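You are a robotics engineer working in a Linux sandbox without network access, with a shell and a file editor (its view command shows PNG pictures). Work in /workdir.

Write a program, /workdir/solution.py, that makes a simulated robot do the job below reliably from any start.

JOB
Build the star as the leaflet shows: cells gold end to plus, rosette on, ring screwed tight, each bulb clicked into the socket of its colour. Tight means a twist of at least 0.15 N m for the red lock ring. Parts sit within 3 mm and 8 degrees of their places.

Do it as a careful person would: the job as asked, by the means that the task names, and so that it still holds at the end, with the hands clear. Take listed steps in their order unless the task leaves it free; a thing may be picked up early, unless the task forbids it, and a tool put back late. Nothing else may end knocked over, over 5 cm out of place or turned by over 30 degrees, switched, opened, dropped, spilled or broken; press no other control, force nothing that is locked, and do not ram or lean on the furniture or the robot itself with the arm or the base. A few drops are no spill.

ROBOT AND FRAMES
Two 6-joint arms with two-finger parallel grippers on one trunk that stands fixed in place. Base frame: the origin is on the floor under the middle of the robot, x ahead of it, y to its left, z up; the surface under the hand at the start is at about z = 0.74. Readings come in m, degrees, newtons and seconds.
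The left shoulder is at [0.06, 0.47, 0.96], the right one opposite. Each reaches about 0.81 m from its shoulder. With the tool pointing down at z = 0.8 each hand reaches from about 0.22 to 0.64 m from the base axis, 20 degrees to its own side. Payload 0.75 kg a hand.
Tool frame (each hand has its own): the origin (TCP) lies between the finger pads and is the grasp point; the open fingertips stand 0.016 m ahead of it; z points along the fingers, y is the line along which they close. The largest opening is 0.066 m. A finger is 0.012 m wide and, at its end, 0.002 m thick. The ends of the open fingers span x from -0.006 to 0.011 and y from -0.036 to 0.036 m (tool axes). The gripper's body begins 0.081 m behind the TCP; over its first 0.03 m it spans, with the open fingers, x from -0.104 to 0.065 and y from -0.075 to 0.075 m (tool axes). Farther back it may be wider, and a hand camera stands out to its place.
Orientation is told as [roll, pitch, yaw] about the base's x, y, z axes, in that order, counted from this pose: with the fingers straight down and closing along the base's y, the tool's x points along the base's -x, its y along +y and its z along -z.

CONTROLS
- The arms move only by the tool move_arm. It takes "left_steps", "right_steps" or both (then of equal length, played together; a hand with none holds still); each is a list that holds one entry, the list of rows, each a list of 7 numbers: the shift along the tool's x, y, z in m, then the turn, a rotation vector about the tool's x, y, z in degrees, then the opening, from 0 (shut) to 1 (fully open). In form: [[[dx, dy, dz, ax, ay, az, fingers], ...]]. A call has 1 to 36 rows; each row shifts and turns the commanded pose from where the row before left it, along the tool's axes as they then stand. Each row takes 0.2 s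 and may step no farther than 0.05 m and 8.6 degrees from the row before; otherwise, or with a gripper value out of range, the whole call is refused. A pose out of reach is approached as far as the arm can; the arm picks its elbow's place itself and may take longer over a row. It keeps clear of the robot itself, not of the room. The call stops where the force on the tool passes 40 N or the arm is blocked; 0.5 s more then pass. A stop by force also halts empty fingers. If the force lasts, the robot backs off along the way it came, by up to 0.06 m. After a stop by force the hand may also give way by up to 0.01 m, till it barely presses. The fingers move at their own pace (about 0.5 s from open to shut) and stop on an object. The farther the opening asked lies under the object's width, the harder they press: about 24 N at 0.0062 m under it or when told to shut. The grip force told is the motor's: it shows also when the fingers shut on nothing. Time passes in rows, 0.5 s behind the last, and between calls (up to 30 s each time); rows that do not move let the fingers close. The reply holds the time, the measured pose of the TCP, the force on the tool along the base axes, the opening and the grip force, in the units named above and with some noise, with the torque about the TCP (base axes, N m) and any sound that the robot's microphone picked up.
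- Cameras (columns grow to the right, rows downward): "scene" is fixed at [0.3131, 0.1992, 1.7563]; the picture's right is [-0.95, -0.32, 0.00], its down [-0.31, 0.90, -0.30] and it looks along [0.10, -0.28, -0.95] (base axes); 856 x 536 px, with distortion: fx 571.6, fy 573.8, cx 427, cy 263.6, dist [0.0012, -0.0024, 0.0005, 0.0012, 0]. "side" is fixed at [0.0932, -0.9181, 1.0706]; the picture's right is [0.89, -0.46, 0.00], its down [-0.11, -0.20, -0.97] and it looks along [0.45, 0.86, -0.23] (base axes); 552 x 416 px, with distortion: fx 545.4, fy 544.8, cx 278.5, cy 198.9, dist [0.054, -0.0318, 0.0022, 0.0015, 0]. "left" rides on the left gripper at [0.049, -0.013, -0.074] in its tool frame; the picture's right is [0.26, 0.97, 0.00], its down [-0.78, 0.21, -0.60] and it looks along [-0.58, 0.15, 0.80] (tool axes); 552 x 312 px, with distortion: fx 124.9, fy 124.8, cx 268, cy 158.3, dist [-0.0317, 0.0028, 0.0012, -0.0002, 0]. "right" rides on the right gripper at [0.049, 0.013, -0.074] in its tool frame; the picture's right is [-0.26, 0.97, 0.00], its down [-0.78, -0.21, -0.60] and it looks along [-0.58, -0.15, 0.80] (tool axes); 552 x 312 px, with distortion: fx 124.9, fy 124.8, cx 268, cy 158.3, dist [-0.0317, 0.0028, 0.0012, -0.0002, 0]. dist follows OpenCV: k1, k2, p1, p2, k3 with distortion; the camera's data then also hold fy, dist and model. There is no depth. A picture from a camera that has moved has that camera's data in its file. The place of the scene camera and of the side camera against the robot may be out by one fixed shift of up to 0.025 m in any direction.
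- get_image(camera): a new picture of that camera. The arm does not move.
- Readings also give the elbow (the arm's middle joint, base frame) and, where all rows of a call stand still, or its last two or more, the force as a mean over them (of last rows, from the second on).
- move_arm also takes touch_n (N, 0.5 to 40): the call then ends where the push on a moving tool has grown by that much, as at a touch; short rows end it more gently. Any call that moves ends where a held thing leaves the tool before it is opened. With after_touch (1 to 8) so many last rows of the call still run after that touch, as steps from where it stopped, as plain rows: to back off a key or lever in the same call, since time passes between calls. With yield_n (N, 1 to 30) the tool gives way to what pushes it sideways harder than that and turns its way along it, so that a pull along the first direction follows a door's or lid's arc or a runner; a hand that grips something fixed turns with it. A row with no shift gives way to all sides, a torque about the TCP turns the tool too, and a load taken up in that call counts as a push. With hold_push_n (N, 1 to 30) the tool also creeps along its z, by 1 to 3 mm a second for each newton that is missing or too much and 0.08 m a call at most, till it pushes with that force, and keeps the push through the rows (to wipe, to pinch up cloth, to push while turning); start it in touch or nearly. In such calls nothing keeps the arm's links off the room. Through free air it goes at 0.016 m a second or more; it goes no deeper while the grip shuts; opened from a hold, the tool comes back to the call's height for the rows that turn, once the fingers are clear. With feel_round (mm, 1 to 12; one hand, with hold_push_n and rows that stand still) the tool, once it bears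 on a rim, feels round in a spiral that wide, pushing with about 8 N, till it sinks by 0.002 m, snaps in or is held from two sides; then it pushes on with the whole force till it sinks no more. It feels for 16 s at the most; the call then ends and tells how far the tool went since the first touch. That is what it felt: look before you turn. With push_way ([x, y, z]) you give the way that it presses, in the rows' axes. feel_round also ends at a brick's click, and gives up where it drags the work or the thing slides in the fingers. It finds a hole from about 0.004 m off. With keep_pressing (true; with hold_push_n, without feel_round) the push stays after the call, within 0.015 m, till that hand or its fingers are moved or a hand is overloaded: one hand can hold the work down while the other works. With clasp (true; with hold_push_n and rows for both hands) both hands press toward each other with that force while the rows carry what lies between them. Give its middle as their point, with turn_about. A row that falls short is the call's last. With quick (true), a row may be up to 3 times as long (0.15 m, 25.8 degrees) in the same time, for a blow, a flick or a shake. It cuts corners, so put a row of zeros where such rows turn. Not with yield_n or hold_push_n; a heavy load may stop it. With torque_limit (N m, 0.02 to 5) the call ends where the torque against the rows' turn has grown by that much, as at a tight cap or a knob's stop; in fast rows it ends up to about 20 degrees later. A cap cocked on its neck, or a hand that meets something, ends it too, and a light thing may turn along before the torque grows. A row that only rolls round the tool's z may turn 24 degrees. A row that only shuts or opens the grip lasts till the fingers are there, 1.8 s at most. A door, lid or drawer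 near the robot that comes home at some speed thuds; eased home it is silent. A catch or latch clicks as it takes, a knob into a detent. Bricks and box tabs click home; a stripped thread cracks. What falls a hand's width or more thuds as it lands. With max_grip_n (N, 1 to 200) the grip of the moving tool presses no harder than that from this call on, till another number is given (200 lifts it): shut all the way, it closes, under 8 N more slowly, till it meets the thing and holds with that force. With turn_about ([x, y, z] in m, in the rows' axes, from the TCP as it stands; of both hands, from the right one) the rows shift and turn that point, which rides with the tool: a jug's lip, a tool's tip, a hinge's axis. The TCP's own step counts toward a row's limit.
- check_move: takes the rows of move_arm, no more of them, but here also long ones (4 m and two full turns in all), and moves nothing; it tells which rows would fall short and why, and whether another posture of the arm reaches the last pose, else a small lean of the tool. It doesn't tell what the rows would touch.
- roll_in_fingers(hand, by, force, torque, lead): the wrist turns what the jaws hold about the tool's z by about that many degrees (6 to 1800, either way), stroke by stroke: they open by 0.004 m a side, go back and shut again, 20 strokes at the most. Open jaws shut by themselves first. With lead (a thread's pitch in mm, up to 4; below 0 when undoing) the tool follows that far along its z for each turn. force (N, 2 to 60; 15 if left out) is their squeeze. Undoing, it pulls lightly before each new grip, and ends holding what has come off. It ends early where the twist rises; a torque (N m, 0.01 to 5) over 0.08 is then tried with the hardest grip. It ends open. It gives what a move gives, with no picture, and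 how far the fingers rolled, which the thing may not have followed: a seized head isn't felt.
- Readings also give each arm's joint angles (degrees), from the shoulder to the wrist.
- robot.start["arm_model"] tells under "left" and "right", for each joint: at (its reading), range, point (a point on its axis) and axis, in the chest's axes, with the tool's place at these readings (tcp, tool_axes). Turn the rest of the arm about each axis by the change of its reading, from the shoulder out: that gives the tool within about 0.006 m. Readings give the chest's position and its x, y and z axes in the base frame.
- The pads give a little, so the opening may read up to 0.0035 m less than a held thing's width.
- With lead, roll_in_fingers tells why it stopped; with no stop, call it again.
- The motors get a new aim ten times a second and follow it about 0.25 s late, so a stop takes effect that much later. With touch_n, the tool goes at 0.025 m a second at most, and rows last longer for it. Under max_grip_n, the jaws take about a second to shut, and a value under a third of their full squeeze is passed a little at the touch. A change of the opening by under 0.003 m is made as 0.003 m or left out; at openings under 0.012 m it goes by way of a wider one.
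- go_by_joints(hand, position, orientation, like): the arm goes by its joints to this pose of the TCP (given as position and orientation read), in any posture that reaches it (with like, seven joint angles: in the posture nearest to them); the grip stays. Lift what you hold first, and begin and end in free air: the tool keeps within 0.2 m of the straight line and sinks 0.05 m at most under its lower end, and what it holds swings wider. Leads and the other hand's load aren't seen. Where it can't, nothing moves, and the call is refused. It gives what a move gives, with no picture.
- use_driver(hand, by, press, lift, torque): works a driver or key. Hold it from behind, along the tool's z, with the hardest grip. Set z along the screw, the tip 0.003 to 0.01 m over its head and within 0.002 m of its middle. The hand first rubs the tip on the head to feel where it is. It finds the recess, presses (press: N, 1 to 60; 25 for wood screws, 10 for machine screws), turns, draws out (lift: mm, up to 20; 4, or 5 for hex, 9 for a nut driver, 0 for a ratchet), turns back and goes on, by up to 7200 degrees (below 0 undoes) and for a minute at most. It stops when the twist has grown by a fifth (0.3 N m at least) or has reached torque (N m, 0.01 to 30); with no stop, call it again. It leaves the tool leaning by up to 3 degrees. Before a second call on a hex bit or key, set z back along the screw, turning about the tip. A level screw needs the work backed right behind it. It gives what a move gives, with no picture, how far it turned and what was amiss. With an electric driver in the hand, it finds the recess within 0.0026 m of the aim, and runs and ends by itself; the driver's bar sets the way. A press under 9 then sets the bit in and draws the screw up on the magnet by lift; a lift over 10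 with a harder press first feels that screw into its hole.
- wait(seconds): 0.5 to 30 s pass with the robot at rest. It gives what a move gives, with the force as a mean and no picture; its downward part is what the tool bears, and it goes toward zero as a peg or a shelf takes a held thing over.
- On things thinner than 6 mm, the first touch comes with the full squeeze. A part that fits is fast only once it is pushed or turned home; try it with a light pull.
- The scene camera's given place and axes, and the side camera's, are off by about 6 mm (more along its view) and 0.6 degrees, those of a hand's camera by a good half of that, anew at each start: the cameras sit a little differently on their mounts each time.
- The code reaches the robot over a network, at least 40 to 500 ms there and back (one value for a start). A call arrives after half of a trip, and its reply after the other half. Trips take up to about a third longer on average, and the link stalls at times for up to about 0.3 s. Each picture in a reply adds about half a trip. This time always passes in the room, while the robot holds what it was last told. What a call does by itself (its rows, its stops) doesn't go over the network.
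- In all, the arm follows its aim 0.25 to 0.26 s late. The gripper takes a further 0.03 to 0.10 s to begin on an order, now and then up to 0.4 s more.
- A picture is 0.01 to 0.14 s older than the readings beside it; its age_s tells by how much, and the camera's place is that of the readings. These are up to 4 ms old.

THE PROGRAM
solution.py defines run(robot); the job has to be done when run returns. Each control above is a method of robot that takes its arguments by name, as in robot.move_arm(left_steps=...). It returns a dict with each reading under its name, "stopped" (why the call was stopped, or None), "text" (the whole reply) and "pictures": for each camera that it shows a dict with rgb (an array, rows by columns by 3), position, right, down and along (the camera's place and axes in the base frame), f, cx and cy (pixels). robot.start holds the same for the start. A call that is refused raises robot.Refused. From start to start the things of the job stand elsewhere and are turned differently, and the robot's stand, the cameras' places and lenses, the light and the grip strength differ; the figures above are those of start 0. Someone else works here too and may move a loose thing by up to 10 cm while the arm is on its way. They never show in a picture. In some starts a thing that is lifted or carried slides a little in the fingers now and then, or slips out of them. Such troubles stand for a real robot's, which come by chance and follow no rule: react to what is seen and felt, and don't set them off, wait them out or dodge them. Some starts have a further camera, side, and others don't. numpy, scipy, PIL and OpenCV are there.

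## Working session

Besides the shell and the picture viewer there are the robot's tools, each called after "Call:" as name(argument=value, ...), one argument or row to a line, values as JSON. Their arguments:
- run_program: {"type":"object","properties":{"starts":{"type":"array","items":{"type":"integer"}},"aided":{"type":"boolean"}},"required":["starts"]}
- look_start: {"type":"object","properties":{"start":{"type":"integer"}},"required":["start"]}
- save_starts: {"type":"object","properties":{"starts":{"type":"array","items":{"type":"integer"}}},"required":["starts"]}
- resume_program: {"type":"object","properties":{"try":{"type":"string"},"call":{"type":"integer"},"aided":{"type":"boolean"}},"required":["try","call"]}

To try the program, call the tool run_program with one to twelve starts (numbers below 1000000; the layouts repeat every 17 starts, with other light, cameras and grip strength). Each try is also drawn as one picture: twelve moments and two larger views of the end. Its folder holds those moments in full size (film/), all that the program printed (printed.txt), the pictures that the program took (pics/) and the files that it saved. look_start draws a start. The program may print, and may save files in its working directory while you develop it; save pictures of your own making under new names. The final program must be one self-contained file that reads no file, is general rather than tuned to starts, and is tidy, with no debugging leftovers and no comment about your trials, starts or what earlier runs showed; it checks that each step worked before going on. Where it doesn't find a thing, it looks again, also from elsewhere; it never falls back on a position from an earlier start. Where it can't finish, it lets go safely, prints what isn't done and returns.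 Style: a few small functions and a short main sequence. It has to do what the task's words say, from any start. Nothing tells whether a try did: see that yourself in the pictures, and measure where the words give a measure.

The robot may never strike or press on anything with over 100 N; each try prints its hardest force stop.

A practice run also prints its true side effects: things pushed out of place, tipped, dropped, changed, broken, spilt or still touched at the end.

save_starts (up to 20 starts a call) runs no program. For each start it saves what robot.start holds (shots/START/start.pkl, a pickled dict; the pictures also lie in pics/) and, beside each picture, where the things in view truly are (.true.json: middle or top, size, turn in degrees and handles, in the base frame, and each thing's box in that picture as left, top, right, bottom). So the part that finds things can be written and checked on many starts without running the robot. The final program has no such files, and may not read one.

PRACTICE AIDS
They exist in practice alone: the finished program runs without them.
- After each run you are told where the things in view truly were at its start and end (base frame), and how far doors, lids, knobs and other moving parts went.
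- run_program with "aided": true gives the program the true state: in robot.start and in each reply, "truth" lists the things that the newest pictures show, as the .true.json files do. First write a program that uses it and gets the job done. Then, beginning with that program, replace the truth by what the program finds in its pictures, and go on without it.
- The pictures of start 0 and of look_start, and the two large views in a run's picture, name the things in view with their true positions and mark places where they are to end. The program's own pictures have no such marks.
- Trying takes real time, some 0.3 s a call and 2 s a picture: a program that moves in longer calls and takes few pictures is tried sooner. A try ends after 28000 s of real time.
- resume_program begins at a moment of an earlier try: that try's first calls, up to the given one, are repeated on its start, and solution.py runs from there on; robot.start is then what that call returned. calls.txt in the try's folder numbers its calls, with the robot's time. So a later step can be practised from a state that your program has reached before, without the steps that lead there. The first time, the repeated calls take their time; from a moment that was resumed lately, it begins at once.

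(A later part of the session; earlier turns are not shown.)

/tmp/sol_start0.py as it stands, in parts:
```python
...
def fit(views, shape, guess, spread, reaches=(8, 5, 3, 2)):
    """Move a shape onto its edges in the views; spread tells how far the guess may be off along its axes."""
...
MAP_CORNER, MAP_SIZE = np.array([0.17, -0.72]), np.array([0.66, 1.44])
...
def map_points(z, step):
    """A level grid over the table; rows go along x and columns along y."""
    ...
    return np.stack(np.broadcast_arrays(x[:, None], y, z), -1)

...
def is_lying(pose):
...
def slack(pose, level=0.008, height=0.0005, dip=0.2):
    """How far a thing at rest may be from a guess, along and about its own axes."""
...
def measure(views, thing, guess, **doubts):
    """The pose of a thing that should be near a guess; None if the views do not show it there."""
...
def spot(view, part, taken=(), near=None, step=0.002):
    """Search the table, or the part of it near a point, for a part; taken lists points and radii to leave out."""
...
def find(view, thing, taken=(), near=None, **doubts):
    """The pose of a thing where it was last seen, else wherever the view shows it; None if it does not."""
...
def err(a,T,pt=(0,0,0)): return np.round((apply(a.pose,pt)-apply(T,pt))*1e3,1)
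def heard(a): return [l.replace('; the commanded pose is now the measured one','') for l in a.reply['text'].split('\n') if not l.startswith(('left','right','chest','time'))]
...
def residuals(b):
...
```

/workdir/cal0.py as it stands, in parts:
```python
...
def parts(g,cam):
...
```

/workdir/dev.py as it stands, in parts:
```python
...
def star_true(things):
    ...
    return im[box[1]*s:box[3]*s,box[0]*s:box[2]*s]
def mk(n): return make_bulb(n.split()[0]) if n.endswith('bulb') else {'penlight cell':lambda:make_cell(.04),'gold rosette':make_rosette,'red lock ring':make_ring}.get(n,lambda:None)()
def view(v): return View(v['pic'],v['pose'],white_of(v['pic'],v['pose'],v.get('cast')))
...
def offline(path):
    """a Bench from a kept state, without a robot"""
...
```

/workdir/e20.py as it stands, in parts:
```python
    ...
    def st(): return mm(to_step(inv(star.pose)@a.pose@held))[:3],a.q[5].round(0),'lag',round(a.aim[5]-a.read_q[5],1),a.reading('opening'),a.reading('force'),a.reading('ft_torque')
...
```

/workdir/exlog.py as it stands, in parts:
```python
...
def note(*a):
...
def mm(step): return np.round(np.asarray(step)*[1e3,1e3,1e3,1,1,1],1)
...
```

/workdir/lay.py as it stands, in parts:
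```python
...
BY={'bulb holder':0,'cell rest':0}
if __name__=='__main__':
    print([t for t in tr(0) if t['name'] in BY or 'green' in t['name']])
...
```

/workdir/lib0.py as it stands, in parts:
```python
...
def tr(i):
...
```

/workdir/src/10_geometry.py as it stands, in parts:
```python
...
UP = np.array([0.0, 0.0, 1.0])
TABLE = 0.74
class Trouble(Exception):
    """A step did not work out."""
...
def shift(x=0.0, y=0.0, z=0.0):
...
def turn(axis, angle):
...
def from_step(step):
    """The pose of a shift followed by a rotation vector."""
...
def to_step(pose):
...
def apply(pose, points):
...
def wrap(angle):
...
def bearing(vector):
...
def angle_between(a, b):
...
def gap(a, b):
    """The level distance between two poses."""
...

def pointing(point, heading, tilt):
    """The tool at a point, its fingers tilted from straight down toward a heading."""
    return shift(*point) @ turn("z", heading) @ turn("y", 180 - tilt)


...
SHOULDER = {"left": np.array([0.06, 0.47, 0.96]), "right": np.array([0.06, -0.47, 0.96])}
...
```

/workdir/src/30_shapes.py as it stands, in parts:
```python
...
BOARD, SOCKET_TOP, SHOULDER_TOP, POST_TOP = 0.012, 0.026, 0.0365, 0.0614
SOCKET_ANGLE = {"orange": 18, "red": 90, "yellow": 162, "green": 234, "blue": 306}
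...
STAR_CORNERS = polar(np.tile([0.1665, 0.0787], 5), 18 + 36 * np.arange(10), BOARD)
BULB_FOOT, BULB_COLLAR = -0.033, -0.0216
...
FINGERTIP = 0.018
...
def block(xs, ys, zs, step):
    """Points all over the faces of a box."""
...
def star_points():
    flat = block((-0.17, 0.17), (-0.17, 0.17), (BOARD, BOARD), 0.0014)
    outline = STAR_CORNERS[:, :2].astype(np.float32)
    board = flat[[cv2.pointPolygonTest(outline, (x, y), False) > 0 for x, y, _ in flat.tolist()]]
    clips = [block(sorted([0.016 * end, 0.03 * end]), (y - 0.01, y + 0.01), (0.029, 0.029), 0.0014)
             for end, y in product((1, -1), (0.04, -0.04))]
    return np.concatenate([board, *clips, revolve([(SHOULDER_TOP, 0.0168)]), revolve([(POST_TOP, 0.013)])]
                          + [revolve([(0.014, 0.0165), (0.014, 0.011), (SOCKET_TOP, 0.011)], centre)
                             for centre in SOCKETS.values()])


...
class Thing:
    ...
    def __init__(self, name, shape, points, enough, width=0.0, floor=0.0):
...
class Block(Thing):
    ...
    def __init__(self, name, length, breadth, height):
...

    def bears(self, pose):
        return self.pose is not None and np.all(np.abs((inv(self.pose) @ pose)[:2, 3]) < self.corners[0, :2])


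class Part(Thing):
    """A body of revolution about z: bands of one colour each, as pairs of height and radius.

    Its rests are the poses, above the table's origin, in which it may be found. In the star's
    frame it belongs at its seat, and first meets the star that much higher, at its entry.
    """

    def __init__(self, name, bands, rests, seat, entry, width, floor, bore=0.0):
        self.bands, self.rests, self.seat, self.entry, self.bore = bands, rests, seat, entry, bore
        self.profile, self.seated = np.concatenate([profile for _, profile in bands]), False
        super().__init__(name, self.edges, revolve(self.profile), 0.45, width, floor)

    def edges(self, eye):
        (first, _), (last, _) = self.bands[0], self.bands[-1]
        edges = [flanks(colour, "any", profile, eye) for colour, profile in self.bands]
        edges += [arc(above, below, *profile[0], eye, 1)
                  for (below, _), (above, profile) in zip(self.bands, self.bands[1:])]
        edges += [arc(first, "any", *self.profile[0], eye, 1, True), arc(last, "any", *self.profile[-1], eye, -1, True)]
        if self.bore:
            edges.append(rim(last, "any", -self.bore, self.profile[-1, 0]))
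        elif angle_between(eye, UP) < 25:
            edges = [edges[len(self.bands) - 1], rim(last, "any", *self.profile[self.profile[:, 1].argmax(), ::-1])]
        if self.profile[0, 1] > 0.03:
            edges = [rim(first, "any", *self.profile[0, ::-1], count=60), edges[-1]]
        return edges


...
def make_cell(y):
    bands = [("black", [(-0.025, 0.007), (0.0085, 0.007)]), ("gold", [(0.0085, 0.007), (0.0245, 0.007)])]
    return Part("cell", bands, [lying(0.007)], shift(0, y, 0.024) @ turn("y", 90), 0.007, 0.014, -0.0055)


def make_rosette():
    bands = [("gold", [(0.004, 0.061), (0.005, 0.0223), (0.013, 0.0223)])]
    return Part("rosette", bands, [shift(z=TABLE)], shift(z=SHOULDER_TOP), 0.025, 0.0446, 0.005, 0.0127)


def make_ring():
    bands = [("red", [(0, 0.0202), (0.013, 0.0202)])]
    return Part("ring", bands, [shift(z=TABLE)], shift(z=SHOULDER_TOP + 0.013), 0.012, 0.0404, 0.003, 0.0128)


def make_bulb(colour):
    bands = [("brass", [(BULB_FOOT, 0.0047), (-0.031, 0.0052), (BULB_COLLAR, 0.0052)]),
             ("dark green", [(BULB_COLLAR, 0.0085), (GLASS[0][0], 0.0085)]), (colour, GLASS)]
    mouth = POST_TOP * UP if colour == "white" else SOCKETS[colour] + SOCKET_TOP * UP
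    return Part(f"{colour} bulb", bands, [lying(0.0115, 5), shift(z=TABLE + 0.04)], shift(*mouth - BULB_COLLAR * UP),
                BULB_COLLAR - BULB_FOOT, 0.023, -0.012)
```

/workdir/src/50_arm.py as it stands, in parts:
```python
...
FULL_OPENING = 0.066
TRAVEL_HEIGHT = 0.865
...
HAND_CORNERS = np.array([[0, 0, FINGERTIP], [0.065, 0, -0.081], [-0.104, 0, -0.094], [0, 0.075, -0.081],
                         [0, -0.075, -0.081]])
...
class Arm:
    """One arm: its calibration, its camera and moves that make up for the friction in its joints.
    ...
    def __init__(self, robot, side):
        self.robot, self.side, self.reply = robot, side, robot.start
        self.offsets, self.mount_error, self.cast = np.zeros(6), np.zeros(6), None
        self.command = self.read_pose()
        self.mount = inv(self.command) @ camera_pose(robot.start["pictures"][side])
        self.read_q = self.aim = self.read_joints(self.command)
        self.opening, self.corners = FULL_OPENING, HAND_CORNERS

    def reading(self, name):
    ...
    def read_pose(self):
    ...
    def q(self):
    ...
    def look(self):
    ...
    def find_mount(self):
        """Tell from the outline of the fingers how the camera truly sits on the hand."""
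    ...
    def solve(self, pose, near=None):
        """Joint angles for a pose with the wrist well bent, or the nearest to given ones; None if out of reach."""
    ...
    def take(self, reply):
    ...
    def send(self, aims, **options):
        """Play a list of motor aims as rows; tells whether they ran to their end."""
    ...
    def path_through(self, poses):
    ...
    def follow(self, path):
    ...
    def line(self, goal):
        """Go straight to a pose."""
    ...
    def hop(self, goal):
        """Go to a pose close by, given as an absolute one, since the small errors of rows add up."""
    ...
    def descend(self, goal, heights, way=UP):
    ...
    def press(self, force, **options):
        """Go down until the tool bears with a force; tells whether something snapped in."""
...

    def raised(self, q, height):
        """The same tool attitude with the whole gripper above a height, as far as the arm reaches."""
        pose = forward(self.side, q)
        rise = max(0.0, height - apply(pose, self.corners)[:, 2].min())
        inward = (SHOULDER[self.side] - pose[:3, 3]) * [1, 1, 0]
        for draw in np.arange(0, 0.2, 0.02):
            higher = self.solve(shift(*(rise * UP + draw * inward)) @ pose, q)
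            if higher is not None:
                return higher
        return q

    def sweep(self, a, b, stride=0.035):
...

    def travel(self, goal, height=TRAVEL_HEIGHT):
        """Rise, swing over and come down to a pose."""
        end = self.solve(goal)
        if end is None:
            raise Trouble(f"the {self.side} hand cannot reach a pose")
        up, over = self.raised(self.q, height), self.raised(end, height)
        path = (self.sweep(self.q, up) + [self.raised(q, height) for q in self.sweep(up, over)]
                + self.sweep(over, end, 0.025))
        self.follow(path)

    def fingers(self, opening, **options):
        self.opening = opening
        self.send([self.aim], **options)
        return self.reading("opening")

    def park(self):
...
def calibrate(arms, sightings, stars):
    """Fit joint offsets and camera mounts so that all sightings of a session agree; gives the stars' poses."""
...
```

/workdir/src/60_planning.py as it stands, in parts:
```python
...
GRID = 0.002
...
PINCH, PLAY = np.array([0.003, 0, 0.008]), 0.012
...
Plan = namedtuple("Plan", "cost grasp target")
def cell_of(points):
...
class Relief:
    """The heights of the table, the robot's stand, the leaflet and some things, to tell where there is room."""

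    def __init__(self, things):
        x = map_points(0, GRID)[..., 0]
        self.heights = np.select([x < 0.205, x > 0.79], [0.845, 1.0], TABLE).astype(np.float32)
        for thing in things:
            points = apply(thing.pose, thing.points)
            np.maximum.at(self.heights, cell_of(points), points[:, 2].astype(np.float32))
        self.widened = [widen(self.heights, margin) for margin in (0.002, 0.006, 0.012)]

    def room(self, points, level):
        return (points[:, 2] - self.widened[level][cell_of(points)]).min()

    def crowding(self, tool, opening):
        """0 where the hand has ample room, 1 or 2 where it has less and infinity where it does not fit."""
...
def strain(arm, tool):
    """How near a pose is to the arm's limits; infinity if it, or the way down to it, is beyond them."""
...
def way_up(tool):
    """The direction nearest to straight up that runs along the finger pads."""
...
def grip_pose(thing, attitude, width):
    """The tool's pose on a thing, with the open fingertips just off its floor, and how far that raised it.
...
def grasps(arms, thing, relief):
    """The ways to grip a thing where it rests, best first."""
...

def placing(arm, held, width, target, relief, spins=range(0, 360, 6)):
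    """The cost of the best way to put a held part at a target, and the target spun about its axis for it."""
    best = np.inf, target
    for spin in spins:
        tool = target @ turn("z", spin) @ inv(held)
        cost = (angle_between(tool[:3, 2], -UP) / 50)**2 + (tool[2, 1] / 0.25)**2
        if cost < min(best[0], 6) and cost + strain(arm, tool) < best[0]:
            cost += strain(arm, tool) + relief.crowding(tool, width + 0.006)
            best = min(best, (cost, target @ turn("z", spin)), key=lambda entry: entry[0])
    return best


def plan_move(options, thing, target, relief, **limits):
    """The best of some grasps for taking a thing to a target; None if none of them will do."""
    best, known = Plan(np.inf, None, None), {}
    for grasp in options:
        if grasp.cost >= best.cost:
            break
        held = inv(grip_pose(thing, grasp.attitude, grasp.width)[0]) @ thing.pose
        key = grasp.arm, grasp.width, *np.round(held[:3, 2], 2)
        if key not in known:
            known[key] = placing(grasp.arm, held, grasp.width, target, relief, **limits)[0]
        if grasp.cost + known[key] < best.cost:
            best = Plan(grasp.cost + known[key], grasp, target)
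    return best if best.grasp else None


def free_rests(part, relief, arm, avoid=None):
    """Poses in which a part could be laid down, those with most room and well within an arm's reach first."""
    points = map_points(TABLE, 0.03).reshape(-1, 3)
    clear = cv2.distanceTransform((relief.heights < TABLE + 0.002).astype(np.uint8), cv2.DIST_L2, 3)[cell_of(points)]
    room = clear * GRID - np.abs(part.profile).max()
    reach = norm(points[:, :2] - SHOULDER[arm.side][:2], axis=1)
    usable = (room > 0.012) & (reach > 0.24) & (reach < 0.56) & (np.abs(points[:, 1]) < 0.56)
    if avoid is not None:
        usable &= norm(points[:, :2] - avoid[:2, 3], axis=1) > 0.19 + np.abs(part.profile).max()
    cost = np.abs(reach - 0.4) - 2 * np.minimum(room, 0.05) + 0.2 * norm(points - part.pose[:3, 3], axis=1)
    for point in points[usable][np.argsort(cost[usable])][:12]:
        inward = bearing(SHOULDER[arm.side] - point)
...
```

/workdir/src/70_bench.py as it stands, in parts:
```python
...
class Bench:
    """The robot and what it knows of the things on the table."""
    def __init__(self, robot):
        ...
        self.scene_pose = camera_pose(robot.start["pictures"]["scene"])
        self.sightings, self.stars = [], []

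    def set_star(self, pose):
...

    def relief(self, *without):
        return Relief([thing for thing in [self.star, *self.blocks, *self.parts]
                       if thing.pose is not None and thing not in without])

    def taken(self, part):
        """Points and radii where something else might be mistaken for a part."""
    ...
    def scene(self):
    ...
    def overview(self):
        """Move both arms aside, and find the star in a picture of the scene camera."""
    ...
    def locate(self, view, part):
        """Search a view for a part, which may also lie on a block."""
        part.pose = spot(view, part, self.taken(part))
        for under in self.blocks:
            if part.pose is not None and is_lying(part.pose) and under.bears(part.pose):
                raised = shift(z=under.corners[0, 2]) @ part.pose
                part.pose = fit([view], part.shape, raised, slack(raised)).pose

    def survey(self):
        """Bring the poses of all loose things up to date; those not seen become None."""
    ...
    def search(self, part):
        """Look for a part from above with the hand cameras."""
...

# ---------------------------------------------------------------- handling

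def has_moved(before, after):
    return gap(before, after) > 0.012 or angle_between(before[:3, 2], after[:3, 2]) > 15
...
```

```bash
cd /workdir
cp -r src src_old3
python - <<'E'
s=open('src/70_bench.py').read()
s=s[:s.index("\n\n# ---------------------------------------------------------------- handling")]
s=s.replace('''        self.sightings, self.stars = [], []
''','''        self.sightings, self.stars, self.home = [], [], None
''')
s=s.replace('''    def relief(self, *without):
        return Relief([thing for thing in [self.star, *self.blocks, *self.parts]
                       if thing.pose is not None and thing not in without])
''','''    def relief(self, without=None):
        return Relief([thing for thing in [self.star, *self.blocks, *self.parts]
                       if thing.pose is not None and thing is not without])
''')
s=s.replace('''        """Search a view for a part, which may also lie on a block."""
        part.pose = spot(view, part, self.taken(part))
        for under in self.blocks:
            if part.pose is not None and is_lying(part.pose) and under.bears(part.pose):
                raised = shift(z=under.corners[0, 2]) @ part.pose
''','''        """Search a view for a part, which may also lie on a block or on the star."""
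        part.pose = spot(view, part, self.taken(part))
        for under, top in [(self.star, STAR_CORNERS)] + [(under, under.corners) for under in self.blocks]:
            if under.pose is not None and part.pose is not None and covers(apply(under.pose, top), part.pose[:3, 3]):
                raised = shift(z=top[0, 2] * (is_lying(part.pose) or part.bore > 0)) @ part.pose
''')
open('src/70_bench.py','w').write(s)
s=open('src/30_shapes.py').read()
a=s.index("\n    def bears");b=s.index("\n\nclass Part")
s=s[:a]+s[b:]
s=s.replace('''    outline = STAR_CORNERS[:, :2].astype(np.float32)
    board = flat[[cv2.pointPolygonTest(outline, (x, y), False) > 0 for x, y, _ in flat.tolist()]]
''','''    board = flat[[covers(STAR_CORNERS, point) for point in flat]]
''')
open('src/30_shapes.py','w').write(s)
s=open('src/10_geometry.py').read()
s=s.replace('''def pointing(''','''def covers(corners, point):
    """Whether a point lies over or under a polygon."""
    return cv2.pointPolygonTest(corners[:, :2].astype(np.float32), point[:2].tolist(), False) > 0


def pointing(''')
open('src/10_geometry.py','w').write(s)

s=open('src/60_planning.py').read()
s=s[:s.index("def free_rests")]
s=s.replace("def plan_move(options, thing, target, relief, **limits):","def plan_move(options, thing, target, relief):").replace("target, relief, **limits)[0]","target, relief)[0]")
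s=s.replace("def placing(arm, held, width, target, relief, spins=range(0, 360, 6)):","def placing(arm, held, width, target, relief):").replace("for spin in spins:","for spin in range(0, 360, 6):")
s=s.replace('''        if cost < min(best[0], 6) and cost + strain(arm, tool) < best[0]:
            cost += strain(arm, tool) + relief.crowding(tool, width + 0.006)
''','''        cost += strain(arm, tool) if cost < min(best[0], 6) else np.inf
        if cost < best[0]:
            cost += relief.crowding(tool, width + 0.006)
''')
s+='''def free_rests(part, arms, occupied):
    """Poses in which a part could be laid down, those with most room and well within reach first."""
    points = map_points(TABLE, 0.04).reshape(-1, 3)
    clear = GRID * cv2.distanceTransform((~occupied).astype(np.uint8), cv2.DIST_L2, 3)[cell_of(points)]
    room, rests = clear - np.abs(part.profile).max(), []
    for arm, yaw in product(arms, (0, 30, -30, 60, -60, 90, -90) if is_lying(part.rests[0]) else (0,)):
        for point, spare in zip(points, room):
            inward = (SHOULDER[arm.side] - point)[:2]
            if spare > 0.012 and 0.25 < norm(inward) < 0.6 and abs(point[1]) < 0.56:
                cost = (abs(norm(inward) - 0.45) - 3 * min(spare, 0.04) + 0.3 * norm(point - part.pose[:3, 3])
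                        + abs(yaw) / 1500)
                rests.append((cost, shift(*point[:2]) @ turn("z", bearing(inward) + yaw) @ part.rests[0]))
    return [pose for _, pose in sorted(rests, key=lambda entry: entry[0])]


# With its post here and a socket toward the right shoulder, all of the star is in good reach.
BEST_PLACE = np.array([0.405, 0.01, TABLE])


def glide(start, end, late=1, turn_late=1, count=12):
    """Level poses from one to another; the shift along y and the turn come late by these powers."""
    way, swing = end[:3, 3] - start[:3, 3], wrap(bearing(end[:, 0]) - bearing(start[:, 0]))
    return [shift(*start[:3, 3] + way * [part, part**late, 0]) @ turn("z", bearing(start[:, 0]) + swing * part**turn_late)
            for part in np.linspace(0, 1, count)]


def swept(path, margin):
    """The cells of the table that the star passes over or near."""
    area = np.zeros(np.round(MAP_SIZE / GRID).astype(int), np.uint8)
    for pose in path:
        outline = [np.c_[cell_of(apply(pose, STAR_CORNERS))[::-1]].astype(np.int32)]
        cv2.polylines(cv2.fillPoly(area, outline, 1), outline, True, 1, round(2 * margin / GRID))
    return area > 0


def in_the_way(things, area):
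    return [thing for thing in things if thing.pose is not None and area[cell_of(apply(thing.pose, thing.points[::7]))].any()]


def plan_slide(star, blocks, parts):
    """The way along which to slide the star into good reach, past the blocks and through few parts."""
    best, yaw = (np.inf, None), bearing(star.pose[:, 0])
    for x, y, skew in product((0, -0.015, 0.015, -0.03, 0.03), (0, -0.015, 0.015, -0.03, 0.03), (0, -8, 8, -16, 16)):
        point = BEST_PLACE + [x, y, 0]
        swing = (bearing(SHOULDER["right"] - point) + skew - SOCKET_ANGLE["orange"] - yaw) % 72
        for swing, late, turn_late in product((swing, swing - 72), (1, 3), (1, 3, 0.5)):
            cost = (x * x + y * y) / 0.015**2 + (skew / 8)**2 + (swing / 45)**2 + 0.1 * (late != 1) + 0.1 * (turn_late != 1)
            if cost < best[0]:
                way = star.pose, shift(*point) @ turn("z", yaw + swing), late, turn_late
                area = swept(glide(*way)[1:], 0.01)
                cost += 8 * len(in_the_way(blocks, area)) + len(in_the_way(parts, area))
                best = min(best, (cost, way), key=lambda entry: entry[0])
    return glide(*best[1], count=40)
'''
open('src/60_planning.py','w').write(s)

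s=open('src/50_arm.py').read()
s=s.replace("self.opening, self.corners = FULL_OPENING, HAND_CORNERS","self.opening, self.load, self.held, self.width = FULL_OPENING, None, None, FULL_OPENING")
s=s.replace('''        rise = max(0.0, height - apply(pose, self.corners)[:, 2].min())
''','''        corners = np.r_[HAND_CORNERS, apply(self.held, self.load.points[::50])] if self.load else HAND_CORNERS
        rise = max(0.0, TRAVEL_HEIGHT - apply(pose, corners)[:, 2].min())
''').replace("def raised(self, q, height):","def raised(self, q):").replace('"""The same tool attitude with the whole gripper above a height, as far as the arm reaches."""','"""The same tool attitude with the gripper and its load at the height for travel, or as near as it gets."""')
s=s.replace("def travel(self, goal, height=TRAVEL_HEIGHT):","def travel(self, goal, roll=None):").replace('"""Rise, swing over and come down to a pose."""','"""Rise, swing over and come down to a pose; with roll, the last joint goes to that angle."""')
s=s.replace('''        up, over = self.raised(self.q, height), self.raised(end, height)
        path = (self.sweep(self.q, up) + [self.raised(q, height) for q in self.sweep(up, over)]
                + self.sweep(over, end, 0.025))
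        self.follow(path)
''','''        up, over = self.raised(self.q), self.raised(end)
        self.follow(self.sweep(self.q, up) + [self.raised(q) for q in self.sweep(up, over)] + self.sweep(over, end, 0.025))
''').replace("def travel(self, goal, roll=None):","def travel(self, goal):").replace("; with roll, the last joint goes to that angle","")
s=s.replace('''    def fingers(self, opening, **options):
        self.opening = opening
        self.send([self.aim], **options)
        return self.reading("opening")
''','''    def roll(self, angles, **options):
        """Turn the last joint alone by these steps; tells whether they ran to their end."""
        self.take(self.robot.move_arm(**{f"{self.side}_steps": [[[0, 0, 0, 0, 0, angle, self.opening / FULL_OPENING]
                                                                 for angle in angles]]}, **options))
        return not self.reply["stopped"]

    def twist(self):
        """The torque that resists a clockwise roll."""
        return -self.read_pose()[:3, 2] @ self.reading("ft_torque")

    def fingers(self, opening):
        self.opening = min(opening, FULL_OPENING)
        self.send([self.aim])
        return self.reading("opening")

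    def grips(self):
        """Whether the shut fingers stand as wide apart as what they should hold."""
        return self.opening == 0 and -0.005 < self.reading("opening") - self.width < 0.001
''')
open('src/50_arm.py','w').write(s)
E
cat > src/80_handling.py <<'E'


# ---------------------------------------------------------------- handling

def has_moved(before, after):
    return gap(before, after) > 0.012 or angle_between(before[:3, 2], after[:3, 2]) > 15


def squared(held):
    """A pose in the tool's frame after the pads have centred the thing and brought its axis into line."""
    axis = held[:3, 2] * ([0, 1, 0] if abs(held[1, 2]) > 0.7 else [1, 0, 1])
    pose = from_step([0, 0, 0, *np.degrees(np.cross(held[:3, 2], axis / norm(axis)))]) @ held
    pose[:3, 3] = held[:3, 3] * [1, 0, 1]
    return pose


def in_hand(arm, view):
    """The pose of the held part in the tool's frame, measured anew; as it was if it cannot be made out."""
    if not arm.grips():
        raise Trouble(f"the {arm.load.name} slipped from the fingers")
    found = fit([view], arm.load.shape, arm.pose @ arm.held, (0.003, 0.003, 0.003, 5, 5, 5), (12, 8, 5, 3, 2))
    note('  in hand', round(found.share, 2), mm(to_step(inv(arm.held) @ inv(arm.pose) @ found.pose)), arm.reading('opening'))  # dev
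    return inv(arm.pose) @ found.pose if found.share > 0.8 * arm.load.enough else arm.held


def approach(bench, arm, tool, width):
    """Bring the open hand to stand over a pose, with the other arm out of the way; gives its view."""
    for other in bench.arms:
        if other is not arm:
            other.park()
    arm.width = width
    arm.fingers(width + PLAY)
    arm.travel(shift(*0.04 * way_up(tool)) @ tool)
    return arm.look()


def grip(bench, thing, grasp):
    """Measure a thing from close by and shut the fingers on it, a little higher if they catch on something wider."""
    arm, planned = grasp.arm, thing.pose
    note('grip', thing.name, arm.side, grasp.attitude, grasp.width, round(grasp.cost, 1))  # dev
    view = approach(bench, arm, grip_pose(thing, grasp.attitude, grasp.width)[0], grasp.width)
    thing.pose = find(view, thing, bench.taken(thing), planned[:3, 3], height=0.002, dip=1)
    if thing.pose is None or has_moved(planned, thing.pose):
        raise Trouble(f"the {thing.name} is not where it was")
    tool = grip_pose(thing, grasp.attitude, grasp.width)[0]
    for rise in (0, 0.002):
        arm.descend(shift(z=rise) @ tool, (0.022, 0.009, 0), way_up(tool))
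        note('  down', mm(to_step(inv(planned) @ thing.pose)), err(arm, tool, PINCH))  # dev
        arm.held = squared(inv(arm.pose) @ thing.pose)
        opening = arm.fingers(0)
        if arm.grips():
            return
        arm.fingers(grasp.width + PLAY)
        note('  shut to', opening)  # dev
        if opening < grasp.width:
            break
    raise Trouble(f"the fingers found no hold on the {thing.name}")


def pick(bench, part, grasp):
    arm = grasp.arm
    grip(bench, part, grasp)
    arm.load = part
    arm.line(shift(*0.035 * way_up(arm.pose)) @ arm.pose)
    arm.held = in_hand(arm, arm.look())


def release(arm):
    """Ease off, open the fingers a little and draw the hand up and away."""
    arm.load = None
    arm.hop(arm.pose)
    arm.fingers(arm.width + 0.007)
    arm.line(shift(*0.035 * way_up(arm.pose)) @ arm.pose)


def carry(bench, arm, target, height):
    """Bring the held part to stand over a target; gives the target, spun to suit the hand."""
    cost, target = placing(arm, arm.held, arm.width, target, bench.relief(arm.load))
    note('  carry', round(cost, 1), mm(to_step(target))[:3])  # dev
    if cost == np.inf:
        raise Trouble(f"the hand has no room to put the {arm.load.name}")
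    hover = shift(z=height) @ target @ inv(arm.held)
    (arm.travel if gap(arm.pose, hover) > 0.03 else arm.line)(hover)
    return target


def lay_down(bench, arm, rest):
    rest = carry(bench, arm, rest, 0.03)
    arm.held = in_hand(arm, arm.look())
    arm.descend(rest @ inv(arm.held), (0.01, 0))
    arm.load.pose = rest
    release(arm)


def line_up(bench, arm):
    """Hover over the held part's seat until the part and the star are as expected; gives the seat's pose."""
    part, star = arm.load, bench.star
    for _ in range(3):
        planned, held = star.pose, arm.held
        seat = inv(planned) @ carry(bench, arm, planned @ part.seat, part.entry + 0.025)
        view = arm.look()
        arm.held = in_hand(arm, view)
        pose = measure([view], star, planned, level=0.006, height=0.003, dip=0.5)
        note('  hover', pose is not None and mm(to_step(inv(planned) @ pose)))  # dev
        pose = measure([bench.scene()], star, planned) if pose is None else pose
        if pose is None:
            break
        bench.set_star(pose)
        if not has_moved(planned, pose) and angle_between(held[:3, 2], arm.held[:3, 2]) < 6:
            return pose @ seat
    raise Trouble("the star frame is not where it was")


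def push_home(bench, arm):
    """Feel the held part into its seat and push until it is home."""
    part = arm.load
    for harder in (0, 4, 8):
        seat = line_up(bench, arm)
        foot = np.array([0, 0, 0 if is_lying(seat) else part.profile[0, 0]])
        arm.descend(shift(z=part.entry) @ seat @ inv(arm.held), (0.012, 0.003))
        note('  settled', np.round((apply(arm.pose @ arm.held, foot) - apply(seat, foot)) * 1e3, 1))  # dev
        snapped = arm.press(part.push + harder * (part.bore == 0), feel_round=4)
        miss = apply(arm.pose @ arm.held, foot) - apply(seat, foot)
        note('  pressed', np.round(miss * 1e3, 1), heard(arm))  # dev
        if snapped or part.bore and miss[2] < part.entry - 0.001:
            return release(arm)
        arm.line(shift(z=0.02) @ arm.pose)
    raise Trouble(f"the {part.name} did not go into its seat")


def let_go(bench):
    """After a mishap, put back what is still held and take the hands away."""
    for arm in bench.arms:
        with suppress(Trouble):
            if arm.load and arm.grips():
                lay_down(bench, arm, arm.load.pose)
        with suppress(Trouble):
            if arm.pose[2, 3] < TRAVEL_HEIGHT or arm.opening == 0:
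                release(arm)
        with suppress(Trouble):
            arm.park()
E
cat > src/90_job.py <<'E'


# --------------------------------------------------------------------- job

EASY = 7.0
TIGHT = 0.3


def plan_fitting(bench, part, relief):
    return plan_move(grasps(bench.arms, part, relief.including(part)), part, bench.star.pose @ part.seat, relief)


def plan_detour(bench, part, keep_free=False, onward=lambda: 0.0):
    """The best way to lay a part down elsewhere, counting what it costs to go on from there."""
    start, relief = part.pose, bench.relief(part)
    options, best = grasps(bench.arms, part, relief.including(part)), Plan(np.inf, None, None)
    arms = [arm for arm in bench.arms if any(grasp.arm is arm for grasp in options)]
    for count, rest in enumerate(free_rests(part, arms, (relief.heights > TABLE + 0.002) | keep_free)[:150]):
        plan = plan_move(options, part, rest, relief)
        if plan.cost < best.cost:
            part.pose = rest
            best = min(best, plan._replace(cost=plan.cost / 2 + onward()), key=lambda entry: entry.cost)
            part.pose = start
        if best.cost < 3 + count / 5:
            break
    return best


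def move_aside(bench, part, plan):
    if plan.grasp is None:
        raise Trouble(f"the {part.name} is out of reach")
    pick(bench, part, plan.grasp)
    lay_down(bench, plan.grasp.arm, plan.target)


def slide_star(bench):
    """Clear the way and slide the star, by its post, to where the hands reach all of it."""
    star = bench.star
    bench.survey()
    loose = [part for part in bench.parts if not part.seated]
    path = plan_slide(star, bench.blocks, loose)
    note('slide', mm(to_step(path[0]))[[0, 1, 5]], mm(to_step(path[-1]))[[0, 1, 5]], [p.name for p in in_the_way(loose + bench.blocks, swept(path, 0.01))])  # dev
    for _ in loose:
        plans = [(plan_detour(bench, part, swept(path, 0.025)), part) for part in in_the_way(loose, swept(path, 0.01))]
        if not plans:
            break
        plan, part = min(plans, key=lambda entry: entry[0].cost)
        move_aside(bench, part, plan)
        bench.survey()
    star.width = bench.ring.width if bench.ring.seated else star.width
    star.floor = bench.ring.seat[2, 3] + 0.003 if bench.rosette.seated else star.floor
    steps = [pose @ inv(path[0]) for pose in path]
    costs = {grasp: grasp.cost + max(strain(grasp.arm, step @ grip_pose(star, grasp.attitude, star.width)[0])
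                                     for step in steps[3::6]) for grasp in grasps(bench.arms, star, bench.relief())}
    if gap(path[0], star.pose) > 0.012 or min(costs.values(), default=np.inf) == np.inf:
        raise Trouble("the star frame cannot be slid as planned")
    grasp = min(costs, key=costs.get)
    grip(bench, star, grasp)
    grasp.arm.follow(grasp.arm.path_through([step @ grasp.arm.pose for step in steps]))
    release(grasp.arm)
    star.pose = bench.home = path[-1]
    bench.calibrate()
    note('slid', mm(to_step(inv(path[-1]) @ star.pose)));residuals(bench)  # dev


def install(bench, part):
    """Fit a part, by way of a better place on the table if no single grip will do."""
    for detours in range(3):
        bench.survey()
        if gap(bench.star.pose, bench.home) > 0.04:
            slide_star(bench)
            bench.survey()
        if part.pose is None:
            bench.search(part)
        relief = bench.relief(part)
        plan = plan_fitting(bench, part, relief)
        note('plan', part.name, round(plan.cost, 1))  # dev
        if plan.cost > EASY * (1 + detours):
            detour = plan_detour(bench, part, onward=lambda: plan_fitting(bench, part, relief).cost)
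            note('detour', round(detour.cost, 1))  # dev
            if detour.cost < plan.cost or plan.grasp is None:
                move_aside(bench, part, detour)
                continue
        pick(bench, part, plan.grasp)
        push_home(bench, plan.grasp.arm)
        return check_seat(bench, part, plan.grasp.arm.look())
    raise Trouble(f"no grip was found for fitting the {part.name}")


def check_seat(bench, part, view):
    seat = bench.star.pose @ part.seat
    high = shift(z=0.009 * (part is bench.ring)) @ seat
    found = fit([view], part.shape, high, slack(high, 0.004, 0.003, 4))  # dev
    note('  seat', round(found.share, 2), mm(to_step(inv(high) @ found.pose)))  # dev
    part.seated, part.pose = True, seat


def tighten(bench):
    """Screw the ring down in strokes of the wrist, then bear on it, so that the star stays, and twist it tight."""
    star, ring = bench.star, bench.ring
    bench.overview()
    post = star.pose[:3, 3] + (POST_TOP + FINGERTIP) * UP
    arm = min(bench.arms, key=lambda arm: norm(post - SHOULDER[arm.side]))
    heading = bearing(post - SHOULDER[arm.side]) + 135
    view = approach(bench, arm, pointing(post, heading, 0), ring.width)
    pose = measure([view], star, star.pose, level=0.006, height=0.003, dip=0.5)
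    seen = None if pose is None else measure([view], ring, shift(z=0.005) @ pose @ ring.seat, level=0.001, height=0.006)
    if seen is None:
        raise Trouble("the ring is not to be seen on the post")
    note('tighten', arm.side, arm.q.round(), mm(to_step(inv(pose) @ seen)))  # dev
    arm.descend(pointing([*pose[:2, 3], seen[2, 3] + 0.005 + FINGERTIP], heading, 0), (0.022, 0.009, 0))
    for _ in range(9):
        arm.fingers(0)
        if not arm.grips():
            raise Trouble("the fingers found no hold on the ring")
        free = arm.roll([10] * 27, hold_push_n=4, torque_limit=0.1)
        note('  stroke', mm(to_step(inv(pose) @ arm.pose))[:3], arm.q[5].round(), round(arm.twist(), 2), heard(arm))  # dev
        for _ in range(0 if free else 12):
            arm.roll([1.5, 1, 0, 0, 0], hold_push_n=12)
            note('  twist', mm(to_step(inv(pose) @ arm.pose))[:3], arm.q[5].round(1), round(arm.twist(), 2), arm.reading('force'), heard(arm))  # dev
            if arm.twist() > TIGHT:
                return release(arm)
        arm.hop(arm.pose)
        arm.fingers(ring.width + PLAY)
        arm.roll([(-135 - arm.read_q[5]) / 14] * 14)
        arm.hop(arm.pose)
    raise Trouble("the ring does not get tight")


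def get_ready(bench):
    for arm in bench.arms:
        arm.park()
        if not arm.find_mount():
            raise Trouble(f"the {arm.side} camera does not show the fingers")
    bench.calibrate()


def attempt(bench, step, *parts):
    """Do a step, and after a mishap try it again; tells whether it worked."""
    for _ in range(6):
        try:
            step(bench, *parts)
            return True
        except Trouble as trouble:
            print(f"Trouble: {trouble}.")
            note('TROUBLE', trouble)  # dev
            let_go(bench)
    return False


def run(robot):
    bench = Bench(robot)
    white, *coloured = bench.bulbs
    done = (attempt(bench, get_ready) and attempt(bench, slide_star)
            and all(attempt(bench, install, part) for part in [*bench.cells, bench.rosette, bench.ring])
            and attempt(bench, tighten) and attempt(bench, install, white))
    if done:
        coloured.sort(key=lambda bulb: -norm((bench.star.pose @ bulb.seat)[:3, 3] - SHOULDER["right"]))
        done = all([attempt(bench, install, bulb) for bulb in coloured])
    let_go(bench)
    print("The star is built." if done else f"Not done: {[part.name for part in bench.parts if not part.seated]}")
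E
python - <<'E'
s=open('/workdir/src/60_planning.py').read()
s=s.replace('''    def __init__(self, things):
        x = map_points''','''    def __init__(self, things):
        self.things, x = things, map_points''')
s=s.replace('''    def room(self''','''    def including(self, thing):
        return Relief([*self.things, thing])

    def room(self''')
s=s.replace('''"""The best of some grasps for taking a thing to a target; None if none of them will do."""''','''"""The best of some grasps for taking a thing to a target, at an infinite cost if none of them will do."""''').replace("    return best if best.grasp else None\n","    return best\n")
open('/workdir/src/60_planning.py','w').write(s)
s=open('/workdir/src/30_shapes.py').read()
s=s.replace("def __init__(self, name, bands, rests, seat, entry, width, floor, bore=0.0):","def __init__(self, name, bands, rests, seat, entry, push, width, floor, bore=0.0):")
s=s.replace("self.bands, self.rests, self.seat, self.entry, self.bore = bands, rests, seat, entry, bore","self.bands, self.rests, self.seat, self.entry, self.push, self.bore = bands, rests, seat, entry, push, bore")
s=s.replace("0.007, 0.014, -0.0055)","0.007, 16, 0.014, -0.0055)").replace("0.025, 0.0446,","0.025, 8, 0.0446,").replace("0.012, 0.0404,","0.013, 8, 0.0404,").replace("BULB_COLLAR - BULB_FOOT, 0.023","BULB_COLLAR - BULB_FOOT, 14, 0.023")
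open('/workdir/src/30_shapes.py','w').write(s)
E
grep -n "Part(" -A1 src/30_shapes.py
```

```text
106:class Part(Thing):
107-    """A body of revolution about z: bands of one colour each, as pairs of height and radius.
--
139:    return Part("cell", bands, [lying(0.007)], shift(0, y, 0.024) @ turn("y", 90), 0.007, 16, 0.014, -0.0055)
140-
--
144:    return Part("rosette", bands, [shift(z=TABLE)], shift(z=SHOULDER_TOP), 0.025, 8, 0.0446, 0.005, 0.0127)
145-
--
149:    return Part("ring", bands, [shift(z=TABLE)], shift(z=SHOULDER_TOP + 0.013), 0.013, 8, 0.0404, 0.003, 0.0128)
150-
--
156:    return Part(f"{colour} bulb", bands, [lying(0.0115, 5), shift(z=TABLE + 0.04)], shift(*mouth - BULB_COLLAR * UP),
157-                BULB_COLLAR - BULB_FOOT, 14, 0.023, -0.012)
```

```bash
cd /workdir && python - <<'E'
s=open('src/50_arm.py').read()
s=s.replace('''        self.take(self.robot.move_arm(**{f"{self.side}_steps": [[[0, 0, 0, 0, 0, angle, self.opening / FULL_OPENING]
                                                                 for angle in angles]]}, **options))
''','''        rows = [[0, 0, 0, 0, 0, angle, self.opening / FULL_OPENING] for angle in angles]
        self.command, self.aim = self.command @ turn("z", sum(angles)), self.aim + [0, 0, 0, 0, 0, sum(angles)]
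        self.take(self.robot.move_arm(**{f"{self.side}_steps": [rows]}, **options))
''')
open('src/50_arm.py','w').write(s)
s=open('src/80_handling.py').read()
s=s.replace("if snapped or part.bore and miss[2] < part.entry - 0.001:","if snapped or part.bore and miss[2] < 0.012:")
open('src/80_handling.py','w').write(s)
E
cat > t.py <<'E'
from dev import *
b=offline('runs/022_start3/s1.pkl')
for p in b.parts+b.blocks:
    t=min([t for t in tr(3) if p.name in t['name']],key=lambda t:norm(np.array(t['centre'][:2])-p.pose[:2,3]))
    print(p.name,round(bearing(p.pose[:,2 if is_lying(p.pose) else 0])),t['yaw'],t['tilt'])
E
python t.py
```

```text
cell -121 -122.0 4
cell 115 113.0 18
rosette 0 61.0 0
ring 0 176.0 0
white bulb 4 -73.0 95
orange bulb -87 -164.0 95
red bulb 12 -65.0 95
yellow bulb -113 169.0 95
green bulb 96 20.0 95
blue bulb -169 113.0 95
bulb holder 90 -90.0 0
cell rest 59 -122.0 0
```

```bash
cd /workdir && cat > simplan.py <<'E'
import sys,time
from dev import *
import dev
G=dev.__dict__
def fake(i):
    class R: start=st(0)
    b=Bench(R);T=tr(i);b.star.pose=star_true(T)
    for k in b.blocks:
        t=[t for t in T if t['name']==k.name]
        if t: k.pose=shift(*t[0]['centre'][:2],TABLE)@turn('z',t[0]['yaw'])
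    cells=[t for t in T if t['name']=='penlight cell']
    for p in b.parts:
        t=cells.pop() if p.name=='cell' else ([t for t in T if p.name in t['name']] or [None])[0]
        if t is None: t=dict(centre=[.6,.45,.746],yaw=0,tilt=95)
        c=t['centre']
        if p.bore: p.pose=shift(*c[:2],TABLE)
        elif p.name=='cell': p.pose=shift(*c)@turn('z',t['yaw'])@turn('y',90)
        elif t['tilt']==0: p.pose=shift(*c)
        else: p.pose=shift(*c[:2])@turn('z',t['yaw']+77)@p.rests[0]
    return b
OUT=[]
def note(*a): pass
G['note']=note;G['residuals']=lambda b:None
Bench.survey=Bench.calibrate=lambda self:None
def pick(b,p,g): g.arm.load=p;g.arm.g=g
def lay_down(b,a,rest): OUT.append(f'{a.load.name[:3]}>{a.side[0]}({rest[0,3]:.2f},{rest[1,3]:.2f})');a.load.pose=rest
def push_home(b,a):
    p=a.load;g=a.g;held=inv(grip_pose(p,g.attitude,g.width)[0])@p.pose
    c=placing(a,held,g.width,b.star.pose@p.seat,b.relief(p))[0];OUT.append(f'[{p.name[:3]} {a.side[0]}{g.attitude[1]} {g.cost:.0f}+{c:.0f}]'.replace(' ','_'))
def check_seat(b,p,v): p.seated=True;b.set_star(b.star.pose)
def grip(b,t,g): OUT.append(f'STAR {g.arm.side[0]}{g.attitude[:2]}');g.arm.read_q=g.arm.solve(grip_pose(t,g.attitude,g.width)[0])
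Arm.look=lambda s:None;Arm.follow=lambda s,p:None
G.update(pick=pick,lay_down=lay_down,push_home=push_home,check_seat=check_seat,grip=grip,release=lambda a:None)
if __name__=='__main__':
  ims=[]
  for i in map(int,sys.argv[1:]):
    b=fake(i);OUT.clear();t0=time.time();s0=b.star.pose
    try:
        slide_star(b);h=b.home;b.set_star(h);OUT.append(f'->({h[0,3]:.3f},{h[1,3]:.3f},{(bearing(h[:,0])+18-bearing(SHOULDER["right"]-h[:3,3])+36)%72-36:.0f}) blocks:{len(in_the_way(b.blocks,swept([h],.003)))} {time.time()-t0:.0f}s')
        white,*col=b.bulbs;col.sort(key=lambda u:-norm((b.star.pose@u.seat)[:3,3]-SHOULDER['right']))
        for p in [*b.cells,b.rosette,b.ring,white,*col]: install(b,p)
    except Trouble as t: OUT.append('TROUBLE '+str(t))
    print(i,f'{time.time()-t0:.0f}s',' '.join(OUT),flush=True)
E
(python simplan.py 0 1 2 3 4 5 6 7 8 > /tmp/a.txt 2>&1 &  python simplan.py 9 10 11 12 13 14 15 16 > /tmp/b.txt 2>&1; wait); cat /tmp/a.txt /tmp/b.txt
```

```text
0 33s STAR r(60, 35) ->(0.405,0.010,-0) blocks:0 0s TROUBLE the cell is out of reach
1 22s ora>r(0.49,-0.44) whi>r(0.49,-0.56) STAR l(320, 25) ->(0.405,0.025,8) blocks:0 2s [cel_l15_3+1] [cel_l15_3+1] [ros_l25_1+0] [rin_l0_1+0] [whi_r-40_3+1] [red_r-40_2+3] [yel_r-40_2+2] [ora_r-40_3+1] gre>r(0.53,-0.40) [gre_r45_2+1] blu>r(0.53,-0.44) [blu_r45_2+1]
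2 9s STAR r(40, 25) ->(0.405,0.010,8) blocks:0 0s [cel_l-15_3+1] [cel_l-15_3+2] [ros_l35_2+0] [rin_l0_1+0] [whi_r-40_2+1] [gre_r-40_2+3] [blu_r-40_3+1] yel>r(0.49,-0.32) [yel_r45_2+1] [ora_r-40_2+1] [red_r-40_2+1]
3 8s STAR r(40, 15) ->(0.405,0.010,8) blocks:0 0s [cel_l-15_3+1] [cel_l0_2+1] [ros_l35_2+0] [rin_l0_1+0] whi>r(0.41,-0.20) [whi_r-35_1+1] [gre_r-40_2+3] [blu_r-40_2+1] [yel_r-40_2+1] [ora_r-35_3+1] [red_r-35_1+1]
4 16s STAR r(40, 25) ->(0.405,0.010,0) blocks:0 0s [cel_l0_2+1] [cel_l-30_3+2] [ros_l25_2+0] [rin_l0_1+0] [whi_r30_1+2] [ora_r-35_1+2] [red_r-35_1+3] yel>r(0.37,-0.20) [yel_r-40_2+1] blu>r(0.53,-0.48) [blu_r45_2+1] [gre_r-30_2+2]
5 17s gre>r(0.37,-0.20) blu>r(0.49,-0.44) cel>l(0.49,0.44) STAR l(0, 35) ->(0.405,0.025,8) blocks:0 2s [cel_l0_2+1] [cel_l15_3+2] [ros_l15_1+0] [rin_l15_1+0] whi>r(0.53,-0.52) [whi_r45_2+1] [blu_r-40_3+3] [ora_r-40_2+2] [gre_r-40_3+1] [red_r-35_1+1] yel>r(0.53,-0.40) [yel_r45_2+1]
6 39s blu>r(0.49,-0.52) cel>l(0.29,0.16) STAR r(40, 35) ->(0.405,0.010,-0) blocks:0 1s TROUBLE the cell is out of reach
7 16s cel>r(0.49,-0.56) gre>l(0.45,0.28) STAR r(40, 35) ->(0.390,0.010,8) blocks:0 2s cel>l(0.49,0.36) [cel_l15_3+1] [cel_r0_2+1] [ros_l35_3+0] [rin_l0_1+0] whi>r(0.45,-0.24) [whi_r-35_2+1] [red_r-35_1+2] [yel_r-40_2+2] ora>r(0.41,-0.16) [ora_r45_2+1] [gre_l45_4+1] [blu_r-40_2+1]
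8 14s ora>r(0.49,-0.40) cel>l(0.25,-0.04) STAR l(340, 35) ->(0.405,0.025,8) blocks:0 1s [cel_l0_2+1] cel>r(0.29,-0.08) [cel_r0_2+1] [ros_l25_1+0] [rin_l15_1+0] whi>r(0.53,-0.48) [whi_r45_2+1] [ora_r-40_3+3] [red_r-40_2+2] [blu_r45_2+1] yel>r(0.53,-0.40) [yel_r45_2+1] [gre_r-40_2+1]
9 23s blu>r(0.49,-0.40) whi>l(0.49,0.48) cel>l(0.29,0.20) STAR l(0, 45) ->(0.405,0.025,8) blocks:0 2s [cel_l0_2+1] cel>l(0.45,0.24) [cel_l-15_3+2] [ros_l15_1+0] [rin_l15_1+0] [whi_l-40_3+1] [blu_r-40_3+3] ora>r(0.49,-0.40) [ora_r-40_2+2] [gre_r45_6+1] [red_r-35_1+1] yel>r(0.37,-0.20) [yel_r-40_2+1]
10 20s STAR r(40, 25) ->(0.405,0.010,0) blocks:0 0s cel>l(0.49,0.24) [cel_l15_3+1] cel>l(0.45,0.24) [cel_l0_2+1] [ros_l35_2+0] [rin_l0_1+0] [whi_r45_2+1] [gre_r-35_2+2] [blu_r-40_2+2] ora>r(0.45,-0.24) [ora_r-40_2+1] [yel_r-30_1+2] red>r(0.41,-0.20) [red_r45_2+1]
11 18s yel>r(0.37,-0.28) cel>r(0.25,-0.04) STAR l(320, 35) ->(0.405,0.010,-0) blocks:0 1s [cel_l15_3+1] cel>r(0.33,-0.16) [cel_r0_2+1] [ros_l25_1+0] [rin_l0_1+0] [whi_r-40_2+1] red>r(0.49,-0.48) [red_r-40_2+2] [yel_r-35_4+3] [ora_r0_1+0] gre>r(0.53,-0.48) [gre_r-40_2+1] [blu_r-30_1+2]
12 33s ora>r(0.49,-0.56) gre>l(0.49,0.32) cel>l(0.49,0.40) STAR r(40, 25) ->(0.390,0.010,8) blocks:0 3s TROUBLE the cell is out of reach
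13 16s red>r(0.49,-0.48) cel>r(0.25,-0.04) STAR r(60, 45) ->(0.405,0.010,-0) blocks:0 1s [cel_l15_3+1] cel>r(0.41,-0.16) [cel_r0_2+1] [ros_l25_1+0] [rin_l0_1+0] whi>r(0.53,-0.56) [whi_r45_2+1] [red_r-40_3+2] [yel_r-40_3+2] ora>r(0.53,-0.48) [ora_r45_2+1] gre>r(0.37,-0.20) [gre_r-40_2+1] [blu_r-30_2+2]
14 22s cel>l(0.49,0.40) STAR l(340, 45) ->(0.405,0.010,-8) blocks:0 0s [cel_l-15_3+1] [cel_l0_2+2] [ros_l15_1+0] [rin_l0_1+0] whi>r(0.53,-0.48) [whi_r45_2+1] [yel_r-35_2+2] [red_r-35_1+2] gre>r(0.49,-0.48) [gre_r-40_2+1] [ora_r45_4+1] blu>r(0.37,-0.16) [blu_r45_2+1]
15 9s gre>r(0.41,-0.24) ora>r(0.49,-0.44) cel>l(0.53,0.32) STAR l(340, 45) ->(0.405,0.010,-0) blocks:0 4s [cel_l15_3+1] [cel_l-15_3+3] [ros_l35_3+0] [rin_l0_1+0] [whi_r-35_1+1] [red_r-40_2+2] [yel_r-35_2+3] [ora_r-40_3+1] [gre_r-40_3+1] [blu_r45_2+1]
16 7s gre>r(0.37,-0.24) STAR l(320, 25) ->(0.405,0.010,-8) blocks:0 0s cel>l(0.49,0.48) [cel_l-15_3+1] [cel_l0_2+1] [ros_l15_1+0] [rin_l0_1+0] [whi_r30_1+2] [yel_r-40_3+2] [red_r-35_2+2] [gre_r-35_3+1] [ora_r-40_2+1] [blu_r-35_3+1]
```

```bash
cd /workdir && cat > t.py <<'E'
from simplan import *
for i in (0,6,12):
    b=fake(i);slide_star(b);b.set_star(b.home);p=b.cells[0];rel=b.relief(p)
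    O=grasps(b.arms,p,rel.including(p));print(i,mm(to_step(p.pose))[:3],len(O),[(g.arm.side[0],g.attitude) for g in O[:3]],mm(to_step(b.star.pose@p.seat))[:3],bearing(b.star.pose[:,0]))
    import copy;c=copy.copy(p);c.pose=b.star.pose@p.seat
    for lean in (-20,-10,10,20):
        print(lean,[(rel.crowding(grip_pose(c,(0,tilt,lean),.014)[0],.02),[round(float(strain(a,grip_pose(c,(0,tilt,lean),.014)[0])),1) for a in b.arms]) for tilt in(-30,-15,0,15,30)])
E
python t.py
```

```text
0 [388. 214. 747.] 46 [('l', (180, 0, 0)), ('l', (0, 0, 0)), ('l', (180, -15, 0))] [428.68 -22.24 764.  ] -143.70669140060295
-20 [(1, [inf, inf]), (0, [inf, inf]), (0, [inf, inf]), (0, [inf, inf]), (0, [inf, inf])]
-10 [(0, [inf, inf]), (0, [inf, inf]), (0, [inf, inf]), (0, [inf, inf]), (0, [inf, inf])]
10 [(inf, [inf, 0.0]), (inf, [0.8, 0.3]), (inf, [0.5, 2.2]), (inf, [0.8, inf]), (inf, [inf, inf])]
20 [(inf, [0.2, 0.0]), (inf, [0.0, 0.1]), (inf, [0.0, inf]), (inf, [0.0, inf]), (inf, [0.2, inf])]
6 [491. 287. 747.] 42 [('l', (0, 0, 0)), ('l', (180, 0, 0)), ('l', (0, -15, 0))] [428.68 -22.24 764.  ] -143.7066914006029
-20 [(1, [inf, inf]), (0, [inf, inf]), (0, [inf, inf]), (0, [inf, inf]), (0, [inf, inf])]
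-10 [(0, [inf, inf]), (0, [inf, inf]), (0, [inf, inf]), (0, [inf, inf]), (0, [inf, inf])]
10 [(inf, [inf, 0.0]), (inf, [0.8, 0.3]), (inf, [0.5, 2.2]), (inf, [0.8, inf]), (inf, [inf, inf])]
20 [(inf, [0.2, 0.0]), (inf, [0.0, 0.1]), (inf, [0.0, inf]), (inf, [0.0, inf]), (inf, [0.2, inf])]
12 [497. 212. 747.] 27 [('l', (0, 0, 0)), ('l', (180, 0, 0)), ('l', (0, 15, 0))] [418.53 -18.04 764.  ] -134.5085229876684
-20 [(1, [inf, 0.6]), (0, [inf, 1.5]), (0, [inf, inf]), (0, [inf, inf]), (0, [inf, inf])]
-10 [(1, [inf, inf]), (0, [inf, inf]), (0, [inf, inf]), (0, [inf, inf]), (0, [inf, inf])]
10 [(inf, [inf, 0.4]), (inf, [0.8, 1.1]), (inf, [0.1, 2.5]), (inf, [0.1, inf]), (inf, [0.3, inf])]
20 [(inf, [0.7, 0.0]), (inf, [0.0, 0.3]), (inf, [0.0, 2.5]), (inf, [0.0, inf]), (inf, [0.0, inf])]
```

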